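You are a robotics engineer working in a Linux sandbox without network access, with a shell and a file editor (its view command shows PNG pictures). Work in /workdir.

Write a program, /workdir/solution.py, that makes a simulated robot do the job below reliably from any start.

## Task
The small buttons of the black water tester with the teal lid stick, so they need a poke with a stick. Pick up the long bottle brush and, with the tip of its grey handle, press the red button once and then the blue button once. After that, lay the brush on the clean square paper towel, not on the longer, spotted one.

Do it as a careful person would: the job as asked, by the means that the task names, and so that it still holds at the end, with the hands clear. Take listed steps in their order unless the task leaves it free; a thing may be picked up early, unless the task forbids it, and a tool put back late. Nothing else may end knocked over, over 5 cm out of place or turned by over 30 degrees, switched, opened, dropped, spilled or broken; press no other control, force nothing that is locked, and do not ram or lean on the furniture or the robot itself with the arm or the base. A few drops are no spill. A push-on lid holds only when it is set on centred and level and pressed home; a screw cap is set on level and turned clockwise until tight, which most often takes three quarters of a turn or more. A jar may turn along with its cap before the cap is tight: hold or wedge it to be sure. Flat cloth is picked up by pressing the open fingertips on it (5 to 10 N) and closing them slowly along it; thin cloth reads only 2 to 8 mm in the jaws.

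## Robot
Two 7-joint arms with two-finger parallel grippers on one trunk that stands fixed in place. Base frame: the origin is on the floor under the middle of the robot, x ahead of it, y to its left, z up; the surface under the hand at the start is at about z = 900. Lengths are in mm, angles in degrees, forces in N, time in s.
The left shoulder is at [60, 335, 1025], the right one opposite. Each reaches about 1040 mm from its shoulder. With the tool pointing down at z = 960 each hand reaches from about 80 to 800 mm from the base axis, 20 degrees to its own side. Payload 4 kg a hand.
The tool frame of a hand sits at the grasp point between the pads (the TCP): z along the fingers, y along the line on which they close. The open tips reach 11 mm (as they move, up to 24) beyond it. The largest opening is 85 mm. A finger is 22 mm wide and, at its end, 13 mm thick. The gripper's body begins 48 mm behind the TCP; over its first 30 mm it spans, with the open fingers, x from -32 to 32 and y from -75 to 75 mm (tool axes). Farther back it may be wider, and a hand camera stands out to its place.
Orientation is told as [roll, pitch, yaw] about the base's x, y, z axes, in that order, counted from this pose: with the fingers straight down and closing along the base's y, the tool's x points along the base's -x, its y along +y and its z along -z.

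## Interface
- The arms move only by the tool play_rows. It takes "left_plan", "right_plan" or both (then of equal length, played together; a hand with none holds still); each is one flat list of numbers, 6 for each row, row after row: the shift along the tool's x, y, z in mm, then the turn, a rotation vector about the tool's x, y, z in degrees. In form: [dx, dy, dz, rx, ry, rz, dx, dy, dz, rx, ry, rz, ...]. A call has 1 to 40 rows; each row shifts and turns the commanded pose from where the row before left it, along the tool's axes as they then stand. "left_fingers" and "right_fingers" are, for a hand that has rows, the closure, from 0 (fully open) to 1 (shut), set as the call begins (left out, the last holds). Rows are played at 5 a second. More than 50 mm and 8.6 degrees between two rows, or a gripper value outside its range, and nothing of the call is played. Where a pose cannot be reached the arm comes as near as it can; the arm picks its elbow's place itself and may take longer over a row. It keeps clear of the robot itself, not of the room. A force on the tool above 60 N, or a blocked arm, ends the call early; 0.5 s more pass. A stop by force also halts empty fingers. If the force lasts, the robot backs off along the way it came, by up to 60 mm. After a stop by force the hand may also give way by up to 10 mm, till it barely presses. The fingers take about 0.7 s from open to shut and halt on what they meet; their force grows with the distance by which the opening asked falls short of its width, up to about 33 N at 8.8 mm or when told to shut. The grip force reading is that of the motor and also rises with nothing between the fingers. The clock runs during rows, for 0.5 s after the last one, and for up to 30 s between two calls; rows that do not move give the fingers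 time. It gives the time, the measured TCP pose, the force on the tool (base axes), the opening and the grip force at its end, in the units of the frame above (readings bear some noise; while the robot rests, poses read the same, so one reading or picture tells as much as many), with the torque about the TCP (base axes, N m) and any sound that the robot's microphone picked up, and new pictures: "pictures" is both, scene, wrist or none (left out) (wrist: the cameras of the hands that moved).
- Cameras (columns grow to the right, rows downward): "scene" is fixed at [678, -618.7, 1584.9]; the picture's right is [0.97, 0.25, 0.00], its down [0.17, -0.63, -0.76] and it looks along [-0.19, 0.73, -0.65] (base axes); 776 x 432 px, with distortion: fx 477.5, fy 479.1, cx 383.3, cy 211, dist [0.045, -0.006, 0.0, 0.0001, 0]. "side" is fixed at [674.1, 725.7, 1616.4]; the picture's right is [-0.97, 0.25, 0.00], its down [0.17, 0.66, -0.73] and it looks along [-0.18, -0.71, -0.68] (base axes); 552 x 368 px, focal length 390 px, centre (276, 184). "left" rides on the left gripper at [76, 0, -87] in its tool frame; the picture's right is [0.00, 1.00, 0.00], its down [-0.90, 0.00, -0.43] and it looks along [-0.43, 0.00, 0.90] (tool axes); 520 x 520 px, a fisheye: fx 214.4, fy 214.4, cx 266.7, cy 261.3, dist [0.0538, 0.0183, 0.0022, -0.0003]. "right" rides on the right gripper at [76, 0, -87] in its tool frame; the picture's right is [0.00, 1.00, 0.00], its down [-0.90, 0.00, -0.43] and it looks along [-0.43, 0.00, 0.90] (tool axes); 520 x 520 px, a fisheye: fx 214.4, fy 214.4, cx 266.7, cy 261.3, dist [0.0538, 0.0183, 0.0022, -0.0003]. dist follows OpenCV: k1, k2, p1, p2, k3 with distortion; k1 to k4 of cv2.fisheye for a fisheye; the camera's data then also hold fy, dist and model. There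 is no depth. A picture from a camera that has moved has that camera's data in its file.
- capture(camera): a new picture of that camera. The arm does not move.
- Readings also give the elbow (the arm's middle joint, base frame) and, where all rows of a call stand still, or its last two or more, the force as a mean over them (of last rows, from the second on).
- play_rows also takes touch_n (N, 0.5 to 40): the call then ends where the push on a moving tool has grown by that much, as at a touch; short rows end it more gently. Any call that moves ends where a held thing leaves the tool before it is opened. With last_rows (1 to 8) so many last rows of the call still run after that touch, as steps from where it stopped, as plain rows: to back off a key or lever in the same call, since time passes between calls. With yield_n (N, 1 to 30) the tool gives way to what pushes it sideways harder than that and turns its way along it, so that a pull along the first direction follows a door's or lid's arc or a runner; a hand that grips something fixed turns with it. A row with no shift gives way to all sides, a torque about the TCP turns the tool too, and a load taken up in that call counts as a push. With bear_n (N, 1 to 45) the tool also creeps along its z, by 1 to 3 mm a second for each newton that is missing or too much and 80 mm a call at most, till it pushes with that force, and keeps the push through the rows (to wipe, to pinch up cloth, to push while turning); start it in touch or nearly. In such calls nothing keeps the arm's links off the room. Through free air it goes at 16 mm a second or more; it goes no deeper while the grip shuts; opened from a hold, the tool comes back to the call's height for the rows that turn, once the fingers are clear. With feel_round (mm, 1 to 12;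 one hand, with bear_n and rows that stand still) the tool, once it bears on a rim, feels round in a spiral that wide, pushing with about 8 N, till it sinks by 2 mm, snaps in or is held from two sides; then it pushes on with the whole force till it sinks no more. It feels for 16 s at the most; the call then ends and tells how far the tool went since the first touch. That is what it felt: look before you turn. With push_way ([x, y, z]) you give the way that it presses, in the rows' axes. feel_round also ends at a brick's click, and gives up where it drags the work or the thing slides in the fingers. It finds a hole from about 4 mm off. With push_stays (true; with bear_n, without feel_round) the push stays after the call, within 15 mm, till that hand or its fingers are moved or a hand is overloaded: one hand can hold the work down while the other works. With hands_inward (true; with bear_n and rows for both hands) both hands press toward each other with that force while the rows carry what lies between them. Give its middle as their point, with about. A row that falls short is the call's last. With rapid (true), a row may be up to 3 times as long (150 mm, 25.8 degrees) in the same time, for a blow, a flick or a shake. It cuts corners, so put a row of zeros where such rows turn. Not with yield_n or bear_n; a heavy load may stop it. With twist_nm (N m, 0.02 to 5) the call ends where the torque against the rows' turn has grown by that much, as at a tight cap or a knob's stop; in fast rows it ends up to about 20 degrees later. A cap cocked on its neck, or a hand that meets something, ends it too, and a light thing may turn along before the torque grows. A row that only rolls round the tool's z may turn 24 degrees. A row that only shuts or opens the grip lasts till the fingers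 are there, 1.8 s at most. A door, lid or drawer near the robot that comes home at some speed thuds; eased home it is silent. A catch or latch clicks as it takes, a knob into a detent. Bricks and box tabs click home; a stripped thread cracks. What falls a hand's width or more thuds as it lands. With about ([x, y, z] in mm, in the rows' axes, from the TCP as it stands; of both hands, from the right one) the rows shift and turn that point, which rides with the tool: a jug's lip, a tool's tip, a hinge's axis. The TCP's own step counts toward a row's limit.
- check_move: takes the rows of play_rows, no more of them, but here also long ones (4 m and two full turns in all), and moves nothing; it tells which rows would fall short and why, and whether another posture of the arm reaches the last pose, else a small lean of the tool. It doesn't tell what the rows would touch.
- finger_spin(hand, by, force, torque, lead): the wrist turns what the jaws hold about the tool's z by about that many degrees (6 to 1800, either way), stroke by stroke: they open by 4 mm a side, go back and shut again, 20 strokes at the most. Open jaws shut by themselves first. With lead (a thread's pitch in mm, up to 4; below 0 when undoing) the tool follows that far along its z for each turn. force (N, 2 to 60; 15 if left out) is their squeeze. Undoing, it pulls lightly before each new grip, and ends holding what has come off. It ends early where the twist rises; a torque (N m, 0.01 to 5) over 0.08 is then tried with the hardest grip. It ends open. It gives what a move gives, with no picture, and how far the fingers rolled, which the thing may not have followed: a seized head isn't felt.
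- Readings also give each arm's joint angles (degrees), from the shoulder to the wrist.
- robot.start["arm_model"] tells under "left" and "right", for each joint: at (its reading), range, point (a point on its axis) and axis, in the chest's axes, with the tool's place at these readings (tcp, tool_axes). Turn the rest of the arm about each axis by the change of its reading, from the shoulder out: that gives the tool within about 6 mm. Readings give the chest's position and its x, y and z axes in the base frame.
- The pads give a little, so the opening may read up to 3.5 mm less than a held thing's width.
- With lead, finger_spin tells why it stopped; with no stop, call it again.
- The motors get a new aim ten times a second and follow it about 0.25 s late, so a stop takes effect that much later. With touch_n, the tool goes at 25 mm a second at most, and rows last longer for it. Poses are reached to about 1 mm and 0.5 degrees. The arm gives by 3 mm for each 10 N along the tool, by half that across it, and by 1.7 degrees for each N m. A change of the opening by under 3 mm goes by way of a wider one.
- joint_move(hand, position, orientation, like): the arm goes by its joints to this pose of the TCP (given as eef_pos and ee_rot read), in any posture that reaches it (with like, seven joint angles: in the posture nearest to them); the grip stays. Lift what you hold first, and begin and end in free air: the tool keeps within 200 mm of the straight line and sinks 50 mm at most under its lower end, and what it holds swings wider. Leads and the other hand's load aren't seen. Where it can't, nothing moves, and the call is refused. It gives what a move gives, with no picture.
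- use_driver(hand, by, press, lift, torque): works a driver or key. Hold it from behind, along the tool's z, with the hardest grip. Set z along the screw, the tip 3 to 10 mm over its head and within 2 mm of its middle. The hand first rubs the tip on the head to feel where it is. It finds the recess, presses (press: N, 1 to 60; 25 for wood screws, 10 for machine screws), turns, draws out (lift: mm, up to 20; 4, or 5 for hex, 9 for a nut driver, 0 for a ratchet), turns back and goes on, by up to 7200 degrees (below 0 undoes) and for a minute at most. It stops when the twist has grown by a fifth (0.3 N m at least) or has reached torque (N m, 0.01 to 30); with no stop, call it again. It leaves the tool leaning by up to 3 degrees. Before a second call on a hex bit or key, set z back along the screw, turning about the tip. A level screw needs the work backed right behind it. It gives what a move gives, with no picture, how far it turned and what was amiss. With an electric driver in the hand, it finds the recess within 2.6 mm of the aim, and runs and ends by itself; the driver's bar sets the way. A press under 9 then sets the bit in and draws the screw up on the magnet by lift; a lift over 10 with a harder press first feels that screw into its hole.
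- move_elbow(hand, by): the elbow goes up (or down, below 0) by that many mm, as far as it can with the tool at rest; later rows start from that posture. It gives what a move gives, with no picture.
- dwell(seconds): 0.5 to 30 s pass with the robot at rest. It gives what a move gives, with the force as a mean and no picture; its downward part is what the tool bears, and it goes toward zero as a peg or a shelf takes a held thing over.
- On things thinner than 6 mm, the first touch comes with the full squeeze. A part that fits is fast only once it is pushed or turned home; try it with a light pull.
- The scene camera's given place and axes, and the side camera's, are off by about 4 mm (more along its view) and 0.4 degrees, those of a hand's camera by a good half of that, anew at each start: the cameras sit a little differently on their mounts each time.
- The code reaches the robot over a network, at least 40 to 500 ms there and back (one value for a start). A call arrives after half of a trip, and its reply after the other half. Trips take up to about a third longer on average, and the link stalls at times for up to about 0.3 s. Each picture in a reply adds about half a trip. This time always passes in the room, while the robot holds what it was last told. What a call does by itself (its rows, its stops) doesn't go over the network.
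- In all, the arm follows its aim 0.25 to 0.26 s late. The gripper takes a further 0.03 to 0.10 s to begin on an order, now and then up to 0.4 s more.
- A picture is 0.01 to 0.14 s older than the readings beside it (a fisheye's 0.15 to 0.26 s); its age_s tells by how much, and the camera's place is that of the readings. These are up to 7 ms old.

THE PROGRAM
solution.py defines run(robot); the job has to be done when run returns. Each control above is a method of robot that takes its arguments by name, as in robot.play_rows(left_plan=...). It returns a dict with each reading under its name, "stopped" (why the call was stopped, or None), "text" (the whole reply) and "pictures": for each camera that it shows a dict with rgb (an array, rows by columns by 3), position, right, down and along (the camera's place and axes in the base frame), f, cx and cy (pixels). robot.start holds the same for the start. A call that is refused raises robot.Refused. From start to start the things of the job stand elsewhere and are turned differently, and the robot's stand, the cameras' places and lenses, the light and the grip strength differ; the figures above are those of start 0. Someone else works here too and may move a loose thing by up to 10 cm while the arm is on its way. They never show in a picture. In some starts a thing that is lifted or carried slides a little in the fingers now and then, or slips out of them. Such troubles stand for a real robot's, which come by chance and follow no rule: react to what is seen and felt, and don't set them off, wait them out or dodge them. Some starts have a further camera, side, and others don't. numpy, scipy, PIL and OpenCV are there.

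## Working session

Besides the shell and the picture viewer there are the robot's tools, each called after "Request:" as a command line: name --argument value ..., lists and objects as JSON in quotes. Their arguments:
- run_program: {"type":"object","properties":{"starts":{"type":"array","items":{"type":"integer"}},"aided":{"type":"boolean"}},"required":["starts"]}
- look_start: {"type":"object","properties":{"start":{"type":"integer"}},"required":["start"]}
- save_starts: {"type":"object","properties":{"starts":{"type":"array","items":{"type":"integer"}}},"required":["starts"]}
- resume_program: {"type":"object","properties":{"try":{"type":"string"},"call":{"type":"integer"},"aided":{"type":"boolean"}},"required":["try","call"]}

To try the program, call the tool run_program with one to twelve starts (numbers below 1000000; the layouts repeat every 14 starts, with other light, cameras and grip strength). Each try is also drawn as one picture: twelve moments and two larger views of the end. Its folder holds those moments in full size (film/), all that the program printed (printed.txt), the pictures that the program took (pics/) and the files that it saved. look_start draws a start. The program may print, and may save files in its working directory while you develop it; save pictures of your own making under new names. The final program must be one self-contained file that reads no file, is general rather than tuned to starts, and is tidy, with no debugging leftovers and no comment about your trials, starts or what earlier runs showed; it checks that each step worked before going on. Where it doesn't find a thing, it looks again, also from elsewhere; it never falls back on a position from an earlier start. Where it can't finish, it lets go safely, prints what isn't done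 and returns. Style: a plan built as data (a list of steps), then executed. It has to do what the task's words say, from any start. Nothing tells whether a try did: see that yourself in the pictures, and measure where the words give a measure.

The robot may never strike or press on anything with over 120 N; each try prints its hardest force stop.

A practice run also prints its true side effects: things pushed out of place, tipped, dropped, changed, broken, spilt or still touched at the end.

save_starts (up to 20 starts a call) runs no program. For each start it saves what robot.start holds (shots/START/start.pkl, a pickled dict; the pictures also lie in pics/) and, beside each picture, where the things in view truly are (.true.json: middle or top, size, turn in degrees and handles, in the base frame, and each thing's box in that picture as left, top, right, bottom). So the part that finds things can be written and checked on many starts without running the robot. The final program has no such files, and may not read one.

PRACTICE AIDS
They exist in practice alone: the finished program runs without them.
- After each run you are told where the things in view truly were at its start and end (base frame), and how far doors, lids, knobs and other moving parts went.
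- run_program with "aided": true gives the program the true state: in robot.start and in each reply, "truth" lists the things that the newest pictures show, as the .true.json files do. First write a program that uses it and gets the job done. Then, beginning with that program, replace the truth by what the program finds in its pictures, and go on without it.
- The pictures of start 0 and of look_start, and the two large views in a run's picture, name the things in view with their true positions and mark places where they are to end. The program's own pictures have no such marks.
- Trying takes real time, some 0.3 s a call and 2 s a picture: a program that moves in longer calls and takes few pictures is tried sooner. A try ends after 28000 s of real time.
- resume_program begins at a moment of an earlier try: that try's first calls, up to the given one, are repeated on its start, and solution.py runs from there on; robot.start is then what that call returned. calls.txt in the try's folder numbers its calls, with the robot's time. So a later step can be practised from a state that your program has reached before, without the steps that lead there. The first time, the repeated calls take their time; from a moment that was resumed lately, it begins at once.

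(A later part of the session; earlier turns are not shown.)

```bash
cd /workdir; ls; wc -l src/*; cat src/a_head.py src/f_arm.py
```

```text
a.txt
b.txt
build.py
crutch.py
data.py
e1.py
e10.py
e11.py
e12.py
e13.py
e14.py
e2.py
e3.py
e4.py
e5.py
e6.py
e7.py
e8.py
e9.py
e9h.py
geo.py
hd.py
kin.py
lib0.py
m0.png
m1.png
m2.png
mont.py
pics
r2.py
r3.py
runs
sheet.py
shim.py
shots
solution.py
src
src_bak1
start0
t1.py
t10.py
t11.py
t12.py
t13.py
t14.py
t15.py
t16.py
t17.py
t18.py
t19.py
t2.py
t20.py
t21.py
t22.py
t23.py
t3.py
t4.py
t5.py
t6.py
t7.py
t8.py
t9.py
tab.py
v.py
vis.py
x1.py
x2.py
x3.py
x4.py
z.png
z.py
z2.png
  113 src/a_head.py
  150 src/b_view.py
  174 src/c_brush.py
   68 src/d_things.py
  166 src/f_arm.py
  260 src/g_job.py
  931 total
"""Press the water tester's red and blue buttons with the bottle brush, then lay it on the clean towel.

The left hand holds the brush by its handle, with the hand camera on the bristles' side. The
right hand serves as a movable camera, and fetches the brush where the left cannot reach it.
Lengths are in mm, angles in degrees, forces in N; places are in the base frame.
"""
from collections.abc import Callable
from contextlib import suppress
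from dataclasses import dataclass, replace
from functools import cached_property
from itertools import product

import cv2
import numpy as np
from scipy import ndimage
from scipy.spatial.transform import Rotation

UP = np.array([0.0, 0.0, 1.0])
COUNTER_Z = 900.0
WORK_AREA = ((240.0, 1000.0), (-480.0, 720.0))

# The brush, measured along its axis from the tip of the handle.
HANDLE_PROFILE = ((0, 3, 8, 15, 35, 55, 82, 110), (0, 6.5, 9.7, 11.2, 12, 12, 10.6, 7.5))
HANDLE_FLATNESS = 0.91
HANDLE_LENGTH = 110.0
WIRE_END = 200.0
BRUSH_LENGTH = 330.0
BRISTLE_RADIUS = 30.0
GRIP_AT = 68.0
REST_TIP_HEIGHT = 8.7
REST_SLOPE = 4.8

# The tester and the towel.
BUTTON_HEIGHT = 69.0
BUTTON_MIDDLE = 2.5
RED_TO_BLUE = 43.0
RED_TO_GREEN = 50.0
RED_TO_LID = (76.0, 83.0, 42.0)
RED_TO_DISPLAY = 78.0
TOWEL_SIDE = 220.0

# The robot.
SHOULDER = (60.0, 335.0, 1025.0)
SHOULDER_TO_WRIST = 711.0
WRIST_TO_TCP = 309.5
FULL_OPENING = 85.0
RELEASE_OPENING = 47.0
STRIP_END = (11.0, 47.4, -26.5)
GRIP_DEPTH = 13.2
HOVER = 130.0
STROKE = 28.0
RELEASE_STROKE = 42.0
CARRY_Z = 1005.0
CLEAR_Z = 1110.0
ATTEMPTS = 12


class Setback(Exception):
    """A step did not work; it may do so after a fresh look and a fresh grip."""


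def unit(vector):
    return vector / np.linalg.norm(vector, axis=-1, keepdims=True)


def wrap(angle):
    return (angle + 180.0) % 360.0 - 180.0


def direction(heading, slope=0.0):
    """Unit vector(s) with this compass heading that rise by slope."""
    heading, slope = np.broadcast_arrays(np.radians(heading), np.radians(slope))
    return np.stack([np.cos(heading) * np.cos(slope), np.sin(heading) * np.cos(slope), np.sin(slope)], -1)


def heading_of(vector):
    return float(np.degrees(np.arctan2(vector[1], vector[0])))


def ramp(value, zero, one):
    return np.clip((value - zero) / (one - zero), 0.0, 1.0)


def steps(reach, step):
    return np.arange(-reach, reach + step / 2, step)


def plane(area, z, step):
    """Grid of points at height z; rows run along x, columns along y."""
    x, y = np.meshgrid(np.arange(*area[0], step), np.arange(*area[1], step), indexing="ij")
    return np.stack([x, y, np.full_like(x, z)], -1)


def around(point, reach):
    return (point[0] - reach, point[0] + reach), (point[1] - reach, point[1] + reach)


def peak(score, places):
    """The place with the highest score, and that score."""
    cell = np.unravel_index(np.argmax(score), score.shape)
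    return places[cell], float(score[cell])


@dataclass
class Spot:
    """A level frame of reference: the top of the red button, or the middle of the towel."""
    origin: np.ndarray
    heading: float
    score: float = 0.0

    def at(self, offset):
        """The place(s) that lie so far ahead, to the left and up."""
        return self.origin + np.asarray(offset) @ np.array([direction(self.heading), direction(self.heading + 90), UP])
# ---------------------------------------------------------------- the arms

STILL = [0.0] * 6


@dataclass
class Pose:
    """The TCP's place, the heading of the camera's side, and how far the fingers rise toward it."""
    position: np.ndarray
    heading: float
    pitch: float

    @property
    def axes(self):
        turn = Rotation.from_euler("ZY", [self.heading, -self.pitch], degrees=True)
        return turn.as_matrix() @ np.diag([1.0, -1.0, -1.0])

    def backed(self, distance):
        return replace(self, position=self.position - distance * self.axes[:, 2])

    def raised(self, height):
        return replace(self, position=self.position + height * UP)


class Arm:
    """One arm. Its heading is counted on past 180, so that it tells how the wrist is wound."""

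    LEVEL_TOOL = np.diag([-1.0, 1.0, -1.0])

    def __init__(self, robot, side):
        self.robot, self.side = robot, side
        self.outward = 1.0 if side == "left" else -1.0
        self.shoulder = np.multiply(SHOULDER, (1.0, self.outward, 1.0))
        self.held, self.clicks = None, 0
        self._read(robot.start, -180.0 * self.outward)
        self.mount_offset = mount_offset(View(robot.start["pictures"][side]))

    def _read(self, reply, expected_heading):
        self.opening = reply[self.side + "_gripper_width"]
        turn = Rotation.from_euler("xyz", reply[self.side + "_ee_rot"], degrees=True)
        self.axes = turn.as_matrix() @ self.LEVEL_TOOL
        self.pose = Pose(np.array(reply[self.side + "_eef_pos"], float),
                         expected_heading + wrap(heading_of(self.axes[:, 1]) + 90 - expected_heading),
                         float(np.degrees(np.arctan2(self.axes[2, 0], -self.axes[2, 2]))))

    def look(self):
        return View(self.robot.capture(camera=self.side)["pictures"][self.side], self.opening, self.mount_offset)

    def rows_through(self, goals, pace, turn=7.5):
        """Rows of at most pace mm and turn degrees that lead from here through the goals."""
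        position, axes, start, rows = self.pose.position, self.axes, self.pose, []
        for goal in goals:
            shift = goal.position - start.position
            swing, tilt = goal.heading - start.heading, goal.pitch - start.pitch
            count = int(max(np.linalg.norm(shift) / pace, np.hypot(swing, tilt) / turn)) + 1
            for part in np.arange(1, count + 1) / count:
                pose = Pose(start.position + part * shift, start.heading + part * swing, start.pitch + part * tilt)
                rotation = Rotation.from_matrix(axes.T @ pose.axes).as_rotvec(degrees=True)
                rows.append([*(pose.position - position) @ axes, *rotation])
                position, axes = pose.position, pose.axes
            start = goal
        return rows

    def play(self, rows, opening=None, **options):
        """Play rows, 20 a call; False if they were stopped. Raises if the held brush is gone."""
        if opening is not None:
            options[self.side + "_fingers"] = 1.0 - opening / FULL_OPENING
        for first in range(0, len(rows), 20):
            plan = np.ravel(rows[first:first + 20]).tolist()
            reply = self.robot.play_rows(**{self.side + "_plan": plan}, **options)
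            self._read(reply, self.pose.heading)
            self.clicks += (reply.get("heard") or "").count("click")
            if self.held is not None and not self.grips_handle:
                self.held = None
                raise Setback("the brush slipped out of the fingers")
            if reply["stopped"]:
                return False
        return True

    def move(self, *goals, pace=40.0, opening=None):
        """Go through the goals in free air and come to rest."""
        played = self.play(self.rows_through(goals, pace) + [STILL], opening)
        if not played or np.linalg.norm(self.pose.position - goals[-1].position) > 12.0:
            raise Setback(f"the {self.side} arm did not get to its goal")

    def feel(self, goal, pace, force):
        """Go toward the goal till the tool touches something; gives the distance that is left."""
        self.play(self.rows_through([goal], pace), touch_n=force)
        return np.linalg.norm(self.pose.position - goal.position)

    def jab(self, rise):
        """Go straight up, or down, in a single row."""
        self.play([[*rise * self.axes[2], 0.0, 0.0, 0.0], STILL, STILL])

    def park(self):
        self.move(Pose(np.array([330.0, 20.0 + 500.0 * self.outward, 1200.0]), -45.0 * self.outward, 45.0))

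    def set_opening(self, opening):
        self.play([STILL] * 5, opening)

    def unwind_to(self, pose):
        """Go to a pose by the joints, into the posture with the elbow up and the wrist unwound."""
        orientation = Rotation.from_matrix(pose.axes @ self.LEVEL_TOOL).as_euler("xyz", degrees=True)
        reply = self.robot.joint_move(hand=self.side, position=pose.position.tolist(),
                                      orientation=orientation.tolist(), like=[19, -7, 0, 96, 0, 71, -9])
        self._read(reply, pose.heading)
        self.move(pose, opening=FULL_OPENING)

    def withdraw(self):
        """Open an empty hand and take it up and toward the shoulder."""
        if self.opening < RELEASE_OPENING - 5.0:
            self.set_opening(RELEASE_OPENING)
        height = max(CLEAR_Z - self.pose.position[2], 0.0)
        way = UP + 0.5 * unit((self.shoulder - self.pose.position) * (1.0, 1.0, 0.0))
        self.play(self.rows_through([self.pose.raised(height / 4),
                                     replace(self.pose, position=self.pose.position + height * way)], 30.0))

    def reaches(self, grip):
        """Whether a grip and the way to it are in reach, with some room to lift."""
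        wrists = [grip.backed(WRIST_TO_TCP).raised(70.0), grip.backed(WRIST_TO_TCP + HOVER)]
        if max(np.linalg.norm(wrist.position - self.shoulder) for wrist in wrists) > SHOULDER_TO_WRIST:
            return False
        plan = np.ravel(self.rows_through([grip.backed(HOVER + 15.0), grip], 100.0, 25.0)).tolist()
        return "every row is in reach" in self.robot.check_move(**{self.side + "_plan": plan})["text"]

    def grip_for(self, brush, tilts):
        """A pose with one of these tilts for gripping the lying brush that this arm reaches, or None."""
        for extra_turn, tilt in product((0.0, 360.0, -360.0), tilts):
            grip = grip_pose(brush, brush.heading, tilt)
            neutral = heading_of(grip.backed(WRIST_TO_TCP).position - self.shoulder) + 10.0 * self.outward
            grip.heading = neutral + wrap(grip.heading - neutral) + extra_turn
            if abs(grip.heading - neutral) < 210.0 and self.reaches(grip):
                return grip
        return None

    @property
    def grips_handle(self):
        return 13.0 < self.opening < 30.0

    @property
    def brush(self):
        """Where the held brush is now."""
        return Brush(self.pose.position + self.axes @ self.held.tip, self.axes @ self.held.axis)

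    def hold(self, brush):
        """Note how the brush sits in the hand; the pads keep it in the plane between them."""
        in_plane = self.axes * (1.0, 0.0, 1.0)
        self.held = Brush((brush.tip - self.pose.position) @ in_plane, unit(brush.axis @ in_plane))

    def posing(self, length, point, heading, slope):
        """The pose that puts the held brush's part at this length on the point."""
        lean = np.degrees(np.arctan2(-self.held.axis[2], self.held.axis[0]))
        pose = Pose(point, heading, slope - lean)
        return replace(pose, position=point - pose.axes @ self.held.at(length))


def grip_pose(brush, near_heading, tilt):
    """The pose that takes a lying brush's handle between the fingertips, leaning toward the bristles."""
    pose = Pose(brush.at(GRIP_AT), near_heading + wrap(brush.heading - near_heading), -tilt)
    return pose.backed(GRIP_DEPTH / np.cos(np.radians(tilt)))


def carry_pose(place, heading, pitch):
    """The pose that carries the brush's middle over a place, clear of what stands on the counter."""
    position = place - (BRUSH_LENGTH / 2 - GRIP_AT) * direction(heading)
    return Pose(np.array([position[0], position[1], CARRY_Z]), heading, pitch)
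```

```bash
cd /workdir; cat src/g_job.py; cat shim.py; cat build.py; cat x4.py
```

```text
# ---------------------------------------------------------------- the job

# Pairs of poses (left, right) from which the hand cameras search the counter, tried in turn.
LOOKOUTS = [[Pose(np.array(position), heading, pitch) for position, heading, pitch in pair] for pair in (
    (((370.0, 200.0, 1170.0), 0.0, 30.0), ((370.0, -200.0, 1170.0), 15.0, 30.0)),
    (((450.0, 430.0, 1190.0), -25.0, 30.0), ((440.0, 0.0, 1170.0), 10.0, 25.0)),
    (((440.0, 60.0, 1170.0), -10.0, 35.0), ((400.0, -380.0, 1190.0), 30.0, 25.0)),
)]

# Leaning toward the bristles, the hand stays above the tester when the brush is upright.
WORKING_TILTS = (16.0, 24.0, 8.0, 30.0)
FETCHING_TILTS = (16.0, 0.0, 30.0, -15.0, -30.0)

# Places and headings in the tester's frame.
BUTTONS = {"red": (0.0, 0.0, 0.0), "blue": (0.0, RED_TO_BLUE, 0.0)}
OPEN_COUNTER = (-265.0, 15.0, -BUTTON_HEIGHT)
HANDOVER = (-320.0, 0.0, -BUTTON_HEIGHT)
TIP_STANDS = (-250.0, 170.0, -30.0)
TIP_PASSES = (-110.0, 60.0, 35.0)
CAMERA_WATCHES = (-75.0, -160.0, 85.0)
STAND_HEADING = -60.0
PRESS_HEADING = -10.0
WATCH_HEADING = 58.0


class Job:
    """What is known of the room, and the actions that the plan's steps are made of."""

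    def __init__(self, robot):
        self.robot = robot
        self.left, self.right = self.arms = Arm(robot, "left"), Arm(robot, "right")
        self.brush = self.tester = self.towel = None
        self.done = set()

    def look(self):
        """A view from each camera: left hand, right hand, then the fixed ones."""
        fixed = [name for name in self.robot.start["pictures"] if name not in ("left", "right")]
        return ([arm.look() for arm in self.arms]
                + [View(self.robot.capture(camera=name)["pictures"][name]) for name in fixed])

    def views_from_lookouts(self):
        """The pictures taken so far, after each further pair of lookouts."""
        views = []
        for poses in LOOKOUTS:
            inward = [arm.outward * (arm.pose.position - pose.position)[1] for arm, pose in zip(self.arms, poses)]
            for index in np.argsort(inward):
                self.arms[index].unwind_to(poses[index])
            views += self.look()
            yield views

    def survey(self):
        for views in self.views_from_lookouts():
            tester, towel, self.brush = find_tester(views), find_towel(views), spot_brush(views)
            self.tester, self.towel = tester or self.tester, towel or self.towel
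            if tester and towel and self.brush.score > 1.15:
                return
        seen = {"tester": self.tester, "clean towel": self.towel, "brush": self.brush.score > 0.5}
        if not all(seen.values()):
            raise Setback("cannot find the " + " and the ".join(name for name in seen if not seen[name]))

    def take_brush(self):
        """Pick the brush up with the left hand, and bring it over the open counter."""
        self.right.park()
        grip = self.left.grip_for(self.brush, WORKING_TILTS)
        if grip is None:
            self.fetch_brush()
            self.right.park()
            grip = self.left.grip_for(self.brush, WORKING_TILTS)
        if grip is None:
            raise Setback("the left hand cannot reach the brush")
        self.pick_up(self.left, grip)
        self.left.move(carry_pose(self.tester.at(OPEN_COUNTER), grip.heading, grip.pitch), self.ready(), pace=30.0)

    def fetch_brush(self):
        """With any grip that reaches it, lay the brush crosswise between the robot and the tester."""
        place = self.tester.at(HANDOVER) * (1.0, 0.0, 1.0)
        for arm in sorted(self.arms, key=lambda arm: np.linalg.norm(self.brush.middle - arm.shoulder)):
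            (self.right if arm is self.left else self.left).park()
            grip = arm.grip_for(self.brush, FETCHING_TILTS)
            if grip is not None:
                self.pick_up(arm, grip)
                heading = -70.0 * arm.outward
                arm.move(carry_pose(place, grip.heading, grip.pitch), carry_pose(place, heading, grip.pitch), pace=30.0)
                self.set_down(arm, place, heading)
                return
        raise Setback("the brush is out of reach")

    def track_brush(self, arm, tolerance):
        """See with a hand's camera that the brush still lies where it did, and refine its pose."""
        seen = fit_lying(arm.look(), self.brush)
        shift = seen.at(GRIP_AT) - self.brush.at(GRIP_AT)
        moved = np.abs([shift @ direction(self.brush.heading + turn) for turn in (0.0, 90.0)])
        if seen.score < 0.45 or np.any(moved > tolerance):
            raise Setback("the brush is not where it was seen")
        self.brush = seen

    def pick_up(self, arm, grip):
        arm.move(grip.backed(HOVER))
        self.track_brush(arm, (35.0, 16.0))
        grip = grip_pose(self.brush, grip.heading, -grip.pitch)
        arm.move(grip.backed(55.0), pace=20.0, opening=63.0)
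        self.track_brush(arm, (16.0, 7.0))
        grip = grip_pose(self.brush, grip.heading, -grip.pitch)
        if arm.feel(grip, 15.0, 6.0) > 6.0:
            raise Setback("something is in the way of the fingers")
        self.track_brush(arm, (16.0, 7.0))
        arm.set_opening(0.0)
        if not arm.grips_handle:
            raise Setback("the fingers missed the handle")
        arm.hold(self.brush)
        arm.move(arm.pose.raised(30.0), pace=12.0)

    def set_down(self, arm, place, heading):
        """Lower the brush, with its middle over a place, till it touches; let go and withdraw."""
        rest = arm.posing(0.0, lying(place, BRUSH_LENGTH / 2, heading).tip, heading, REST_SLOPE)
        arm.move(rest.raised(35.0), pace=25.0)
        arm.feel(rest.raised(-5.0), 2.5, 3.0)
        self.brush = lying(arm.brush.at(GRIP_AT), GRIP_AT, arm.pose.heading)
        arm.held = None
        arm.withdraw()

    def ready(self):
        """The left hand's pose over the open counter, with the bristles turned away from the tester."""
        return carry_pose(self.tester.at(OPEN_COUNTER), self.tester.heading + STAND_HEADING, 0.0)

    def pointing(self, offset, heading=PRESS_HEADING):
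        """The left hand's pose with the brush upright and its tip at this place of the tester."""
        pose = self.left.posing(0.0, self.tester.at(offset), self.tester.heading + heading, 90.0)
        if not 35.0 < pose.pitch < 93.0:
            raise Setback("the brush has turned too far in the fingers")
        return pose

    def face_tester(self):
        """Turn the brush upright over the open counter, locate the buttons from close by and go toward them."""
        self.left.move(self.pointing(TIP_STANDS, STAND_HEADING))
        for height in (0.0, 30.0):
            watching = Pose(self.tester.at(CAMERA_WATCHES), self.tester.heading + WATCH_HEADING, 73.0)
            self.right.move(watching.raised(height))
            seen = find_tester([self.right.look()], around(self.tester.origin, 200.0))
            if seen:
                self.tester = seen
                self.left.move(self.pointing(TIP_PASSES))
                return
        raise Setback("the buttons are not where they were seen")

    def aim(self, button, height):
        """Bring the tip to this height over a button; gives the right hand's view of it there."""
        place = np.add(BUTTONS[button], height * UP)
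        for slack in (2.0, 2.5, 3.0, 4.0, 6.0):
            self.left.move(self.pointing(place), pace=25.0)
            view = self.right.look()
            seen = fit_held(view, self.left.brush, self.left.axes[:, 1])
            if seen.score < 0.6:
                raise Setback("the handle is not seen over the button")
            self.left.hold(seen)
            miss = self.left.brush.tip - self.tester.at(place)
            if np.linalg.norm(miss * (1.0, 1.0, 2.0)) < slack + height / 5:
                return view
        raise Setback("the tip does not stay over the button")

    def press(self, button):
        """One brisk stroke from close by, repeated only if nothing clicked and the display stayed the same."""
        text, clicks = display_text(self.aim(button, 30.0), self.tester), self.left.clicks
        for _ in range(3):
            try:
                self.aim(button, 2.0)
                if self.left.clicks == clicks:
                    self.left.jab(-STROKE)
                self.left.jab(RELEASE_STROKE)
            finally:
                if self.left.clicks > clicks:
                    self.done.add(button)
            if np.count_nonzero(display_text(self.right.look(), self.tester) ^ text) > 60:
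                self.done.add(button)
                return
            if button in self.done:
                print(f"The {button} button clicked, but the display did not change.")
                return
        raise Setback(f"the {button} button does not respond")

    def lay_on_towel(self):
        """Lay the brush along the towel's diagonal, as it is longer than the towel's side."""
        if self.left.brush.axis[2] > 0.7:
            self.left.move(self.pointing(TIP_PASSES), self.pointing(TIP_STANDS, STAND_HEADING))
        for _ in range(3):
            self.left.move(carry_pose(self.towel.origin, self.towel.heading - 45.0, 0.0))
            self.right.move(Pose(self.towel.origin + (-140.0, -290.0, 200.0), 60.0, 55.0))
            towel = find_towel([self.right.look()], around(self.towel.origin, 320.0))
            if towel is None:
                raise Setback("the clean towel is not where it was seen")
            moved, self.towel = np.linalg.norm(towel.origin - self.towel.origin), towel
            if moved < 20.0:
                break
        self.set_down(self.left, self.towel.origin, self.towel.heading - 45.0)

    def check_towel(self):
        """With the hands clear, see that the brush lies on the towel."""
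        for views in self.views_from_lookouts():
            brush = spot_brush(views, around(self.towel.origin, 300.0))
            if brush.score > 0.5:
                break
        if brush.score <= 0.5 or np.linalg.norm((brush.middle - self.towel.origin)[:2]) > 45.0:
            raise Setback("the brush is not on the towel")
        self.done.add("towel")

    def let_go(self):
        """Put the brush, if it is still held, on the open counter, and withdraw both hands."""
        with suppress(Setback, self.robot.Refused):
            if self.left.held is not None:
                self.right.park()
                self.left.move(self.left.pose.raised(20.0), self.ready())
        for arm in self.arms:
            with suppress(Setback, self.robot.Refused):
                if arm.held is not None:
                    self.set_down(arm, arm.brush.middle, arm.pose.heading)
            with suppress(Setback, self.robot.Refused):
                if arm.held is None:
                    arm.withdraw()


# ---------------------------------------------------------------- the plan

@dataclass
class Step:
    """An action, and the goal for whose sake it is done; once that is reached, the step is skipped."""
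    goal: str
    action: Callable
    arguments: tuple = ()


GOALS = {"red": "press the red button",
         "blue": "press the blue button",
         "towel": "lay the brush on the clean towel"}

PLAN = [
    Step("towel", Job.survey),
    Step("towel", Job.take_brush),
    Step("blue", Job.face_tester),
    Step("red", Job.press, ("red",)),
    Step("blue", Job.press, ("blue",)),
    Step("towel", Job.lay_on_towel),
    Step("towel", Job.check_towel),
]


def run(robot):
    job = Job(robot)
    for _ in range(ATTEMPTS):
        try:
            for step in PLAN:
                if step.goal not in job.done:
                    step.action(job, *step.arguments)
            print("Done: both buttons are pressed and the brush lies on the clean towel.")
            if job.left.clicks + job.right.clicks > len(BUTTONS):
                print("There were more clicks than buttons: one may have been pressed twice.")
            return
        except (Setback, robot.Refused) as setback:
            print(f"Setback: {setback}.")
            job.let_go()
    print("Not done: " + "; ".join(text for goal, text in GOALS.items() if goal not in job.done) + ".")
import sys as _sys, pickle as _pickle, time as _time, builtins as _b
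_dev=open('dev.txt','w'); _LOG=[]; _T={}; _S=dict(job=None,clock=0,read={})
def _d(*a): _b.print(*a,file=_dev,flush=True)
def print(*a): _b.print(*a); _d('>>>',*a)
def _where():
    f=_sys._getframe(2); n=[]
    while f:
        if isinstance(f.f_locals.get('self'),Job) and f.f_code.co_name not in('look','views_from_lookouts','<listcomp>','<genexpr>'): n.append(f.f_code.co_name)
        f=f.f_back
    return '.'.join(n[::-1])
def _things(r):
    tr=r.get('truth') or []; tr=tr['things'] if isinstance(tr,dict) else tr
    return {t['name']:t for t in tr}
class _Robot:
    def __init__(s,r): s.r=r; s.start=r.start; s.Refused=r.Refused; _T.update(_things(r.start)); _S['read']={k:v for k,v in r.start.items() if k not in('pictures','truth','arm_model')}
    def __getattr__(s,name):
        def call(**kw):
            w=_where()
            try: r=getattr(s.r,name)(**kw)
            except s.r.Refused as e: _d('REFUSED',w,name,e); raise
            if name=='capture':
                c=kw['camera']; _T.update(_things(r)); _LOG.append(dict(tag=w,cam=c,pic=r['pictures'][c],truth=r.get('truth'),read=_S['read'],cpu=_time.process_time()))
            elif name=='check_move': _d('    check',r['text'][:200])
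            else:
                _S['read']={k:v for k,v in r.items() if k not in('pictures','truth')}
                h=kw.get('hand') or ('left' if 'left_plan' in kw else 'right')
                _d(f"[{r['clock']}] {w} {name[:5]} {h[0]} n={len(kw.get(h+'_plan',[]))//6} p={np.round(r[h+'_eef_pos']).astype(int)} F={r[h+'_force']} w={r[h+'_gripper_width']} q={np.round(r[h+'_joint angles']).astype(int)} e={np.round(r[h+'_elbow']).astype(int)} {r.get('heard') or ''} {(r['stopped'] or '')[:90]}")
            return r
        return call
def _true_brush():
    t=_T.get('bottle brush')
    if not t: return None
    h=np.array(t['handles'][0]); d=unit(np.array(t['centre'])-h)
    if t['tilt']<3: d=direction(t['yaw'],4.8)
    elif _S['job'].left.held is not None: d=Rotation.from_rotvec(-_S['job'].left.axes[:,1]*np.radians(4.5)).apply(d)
    return Brush(h-55*d,d)
def _wrap(name):
    f=globals()[name]
    def g(*a,**k):
        t0=_time.process_time(); r=f(*a,**k); s=''
        if isinstance(r,Brush):
            s=f'score {r.score:.2f} tip {r.tip.round(1)} hd {r.heading:.0f}'; t=_true_brush()
            if name!='spot_brush': s+=f' shift {(r.tip-a[1].tip).round(1)} {np.degrees(np.arccos(min(1,r.axis@a[1].axis))):.1f}'
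            if t: s+=f' ERR {(r.tip-t.tip).round(1)} {np.degrees(np.arccos(min(1,r.axis@t.axis))):.1f}'
        elif isinstance(r,Spot):
            s=f'score {r.score:.2f} at {r.origin.round(1)} hd {r.heading:.1f}'
            t=_T.get('power button' if name=='find_tester' else 'spare paper towel')
            if t: s+=f" ERR {(r.origin-(t['handles'][0] if name=='find_tester' else t['centre'])).round(1)}"
        elif name=='display_text': s=f'lit {r.sum()}'
        else: s=str(None if r is None else np.round(r,1))
        _d(f'    #{len(_LOG)-1} {name} {s} ({_time.process_time()-t0:.1f}s)'); return r
    globals()[name]=g
for _n in('spot_brush','fit_lying','fit_held','find_tester','find_towel','display_text','mount_offset'): _wrap(_n)
_init=Job.__init__
def _init2(s,r): _S['job']=s; _init(s,r)
Job.__init__=_init2
_run=run
def run(robot):
    for c,p in robot.start['pictures'].items(): _LOG.append(dict(tag='start',cam=c,pic=p,truth=robot.start.get('truth'),read={k:v for k,v in robot.start.items() if k not in('pictures','truth')}))
    try: _run(_Robot(robot))
    finally: _pickle.dump(_LOG,open('log.pkl','wb'))
import sys,glob
s='\n\n\n'.join(open(f).read().strip('\n') for f in sorted(glob.glob('/workdir/src/*.py')))+'\n'
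for extra in sys.argv[1:]: s+='\n\n'+open(extra).read()
open('/workdir/solution.py','w').write(s); compile(s,'solution.py','exec')
_play=Arm.play; _X=dict(done=False)
def _play2(s,rows,opening=None,**o):
    if 'phase' not in _X: _X['phase']=PHASE[tuple(np.round(s.robot.start['left_eef_pos'][:1]))] if 0 else int(abs(s.robot.start['right_eef_pos'][0])*10)%6
    if s.side=='left' and s.held is not None and not _X['done']:
        w=_where(); j=_S['job']; ph=_X['phase']
        hit={0:w=='face_tester',1:w=='face_tester',2:w=='face_tester' and s.brush.axis[2]>.9,3:w=='press.aim',4:w=='take_brush',5:w=='lay_on_towel'}[ph]
        if hit:
            _X['done']=True; n=max(1,int(len(rows)*(0.6,1,0.6,0.5,0.7,0.5)[ph])); print('FORCED DROP phase',ph)
            _play(s,rows[:n]); h=s.held; s.held=None; _play(s,[STILL]*2,40.); s.held=h
            return _play(s,[STILL]*4,0.)
    return _play(s,rows,opening,**o)
Arm.play=_play2
ATTEMPTS=4
```

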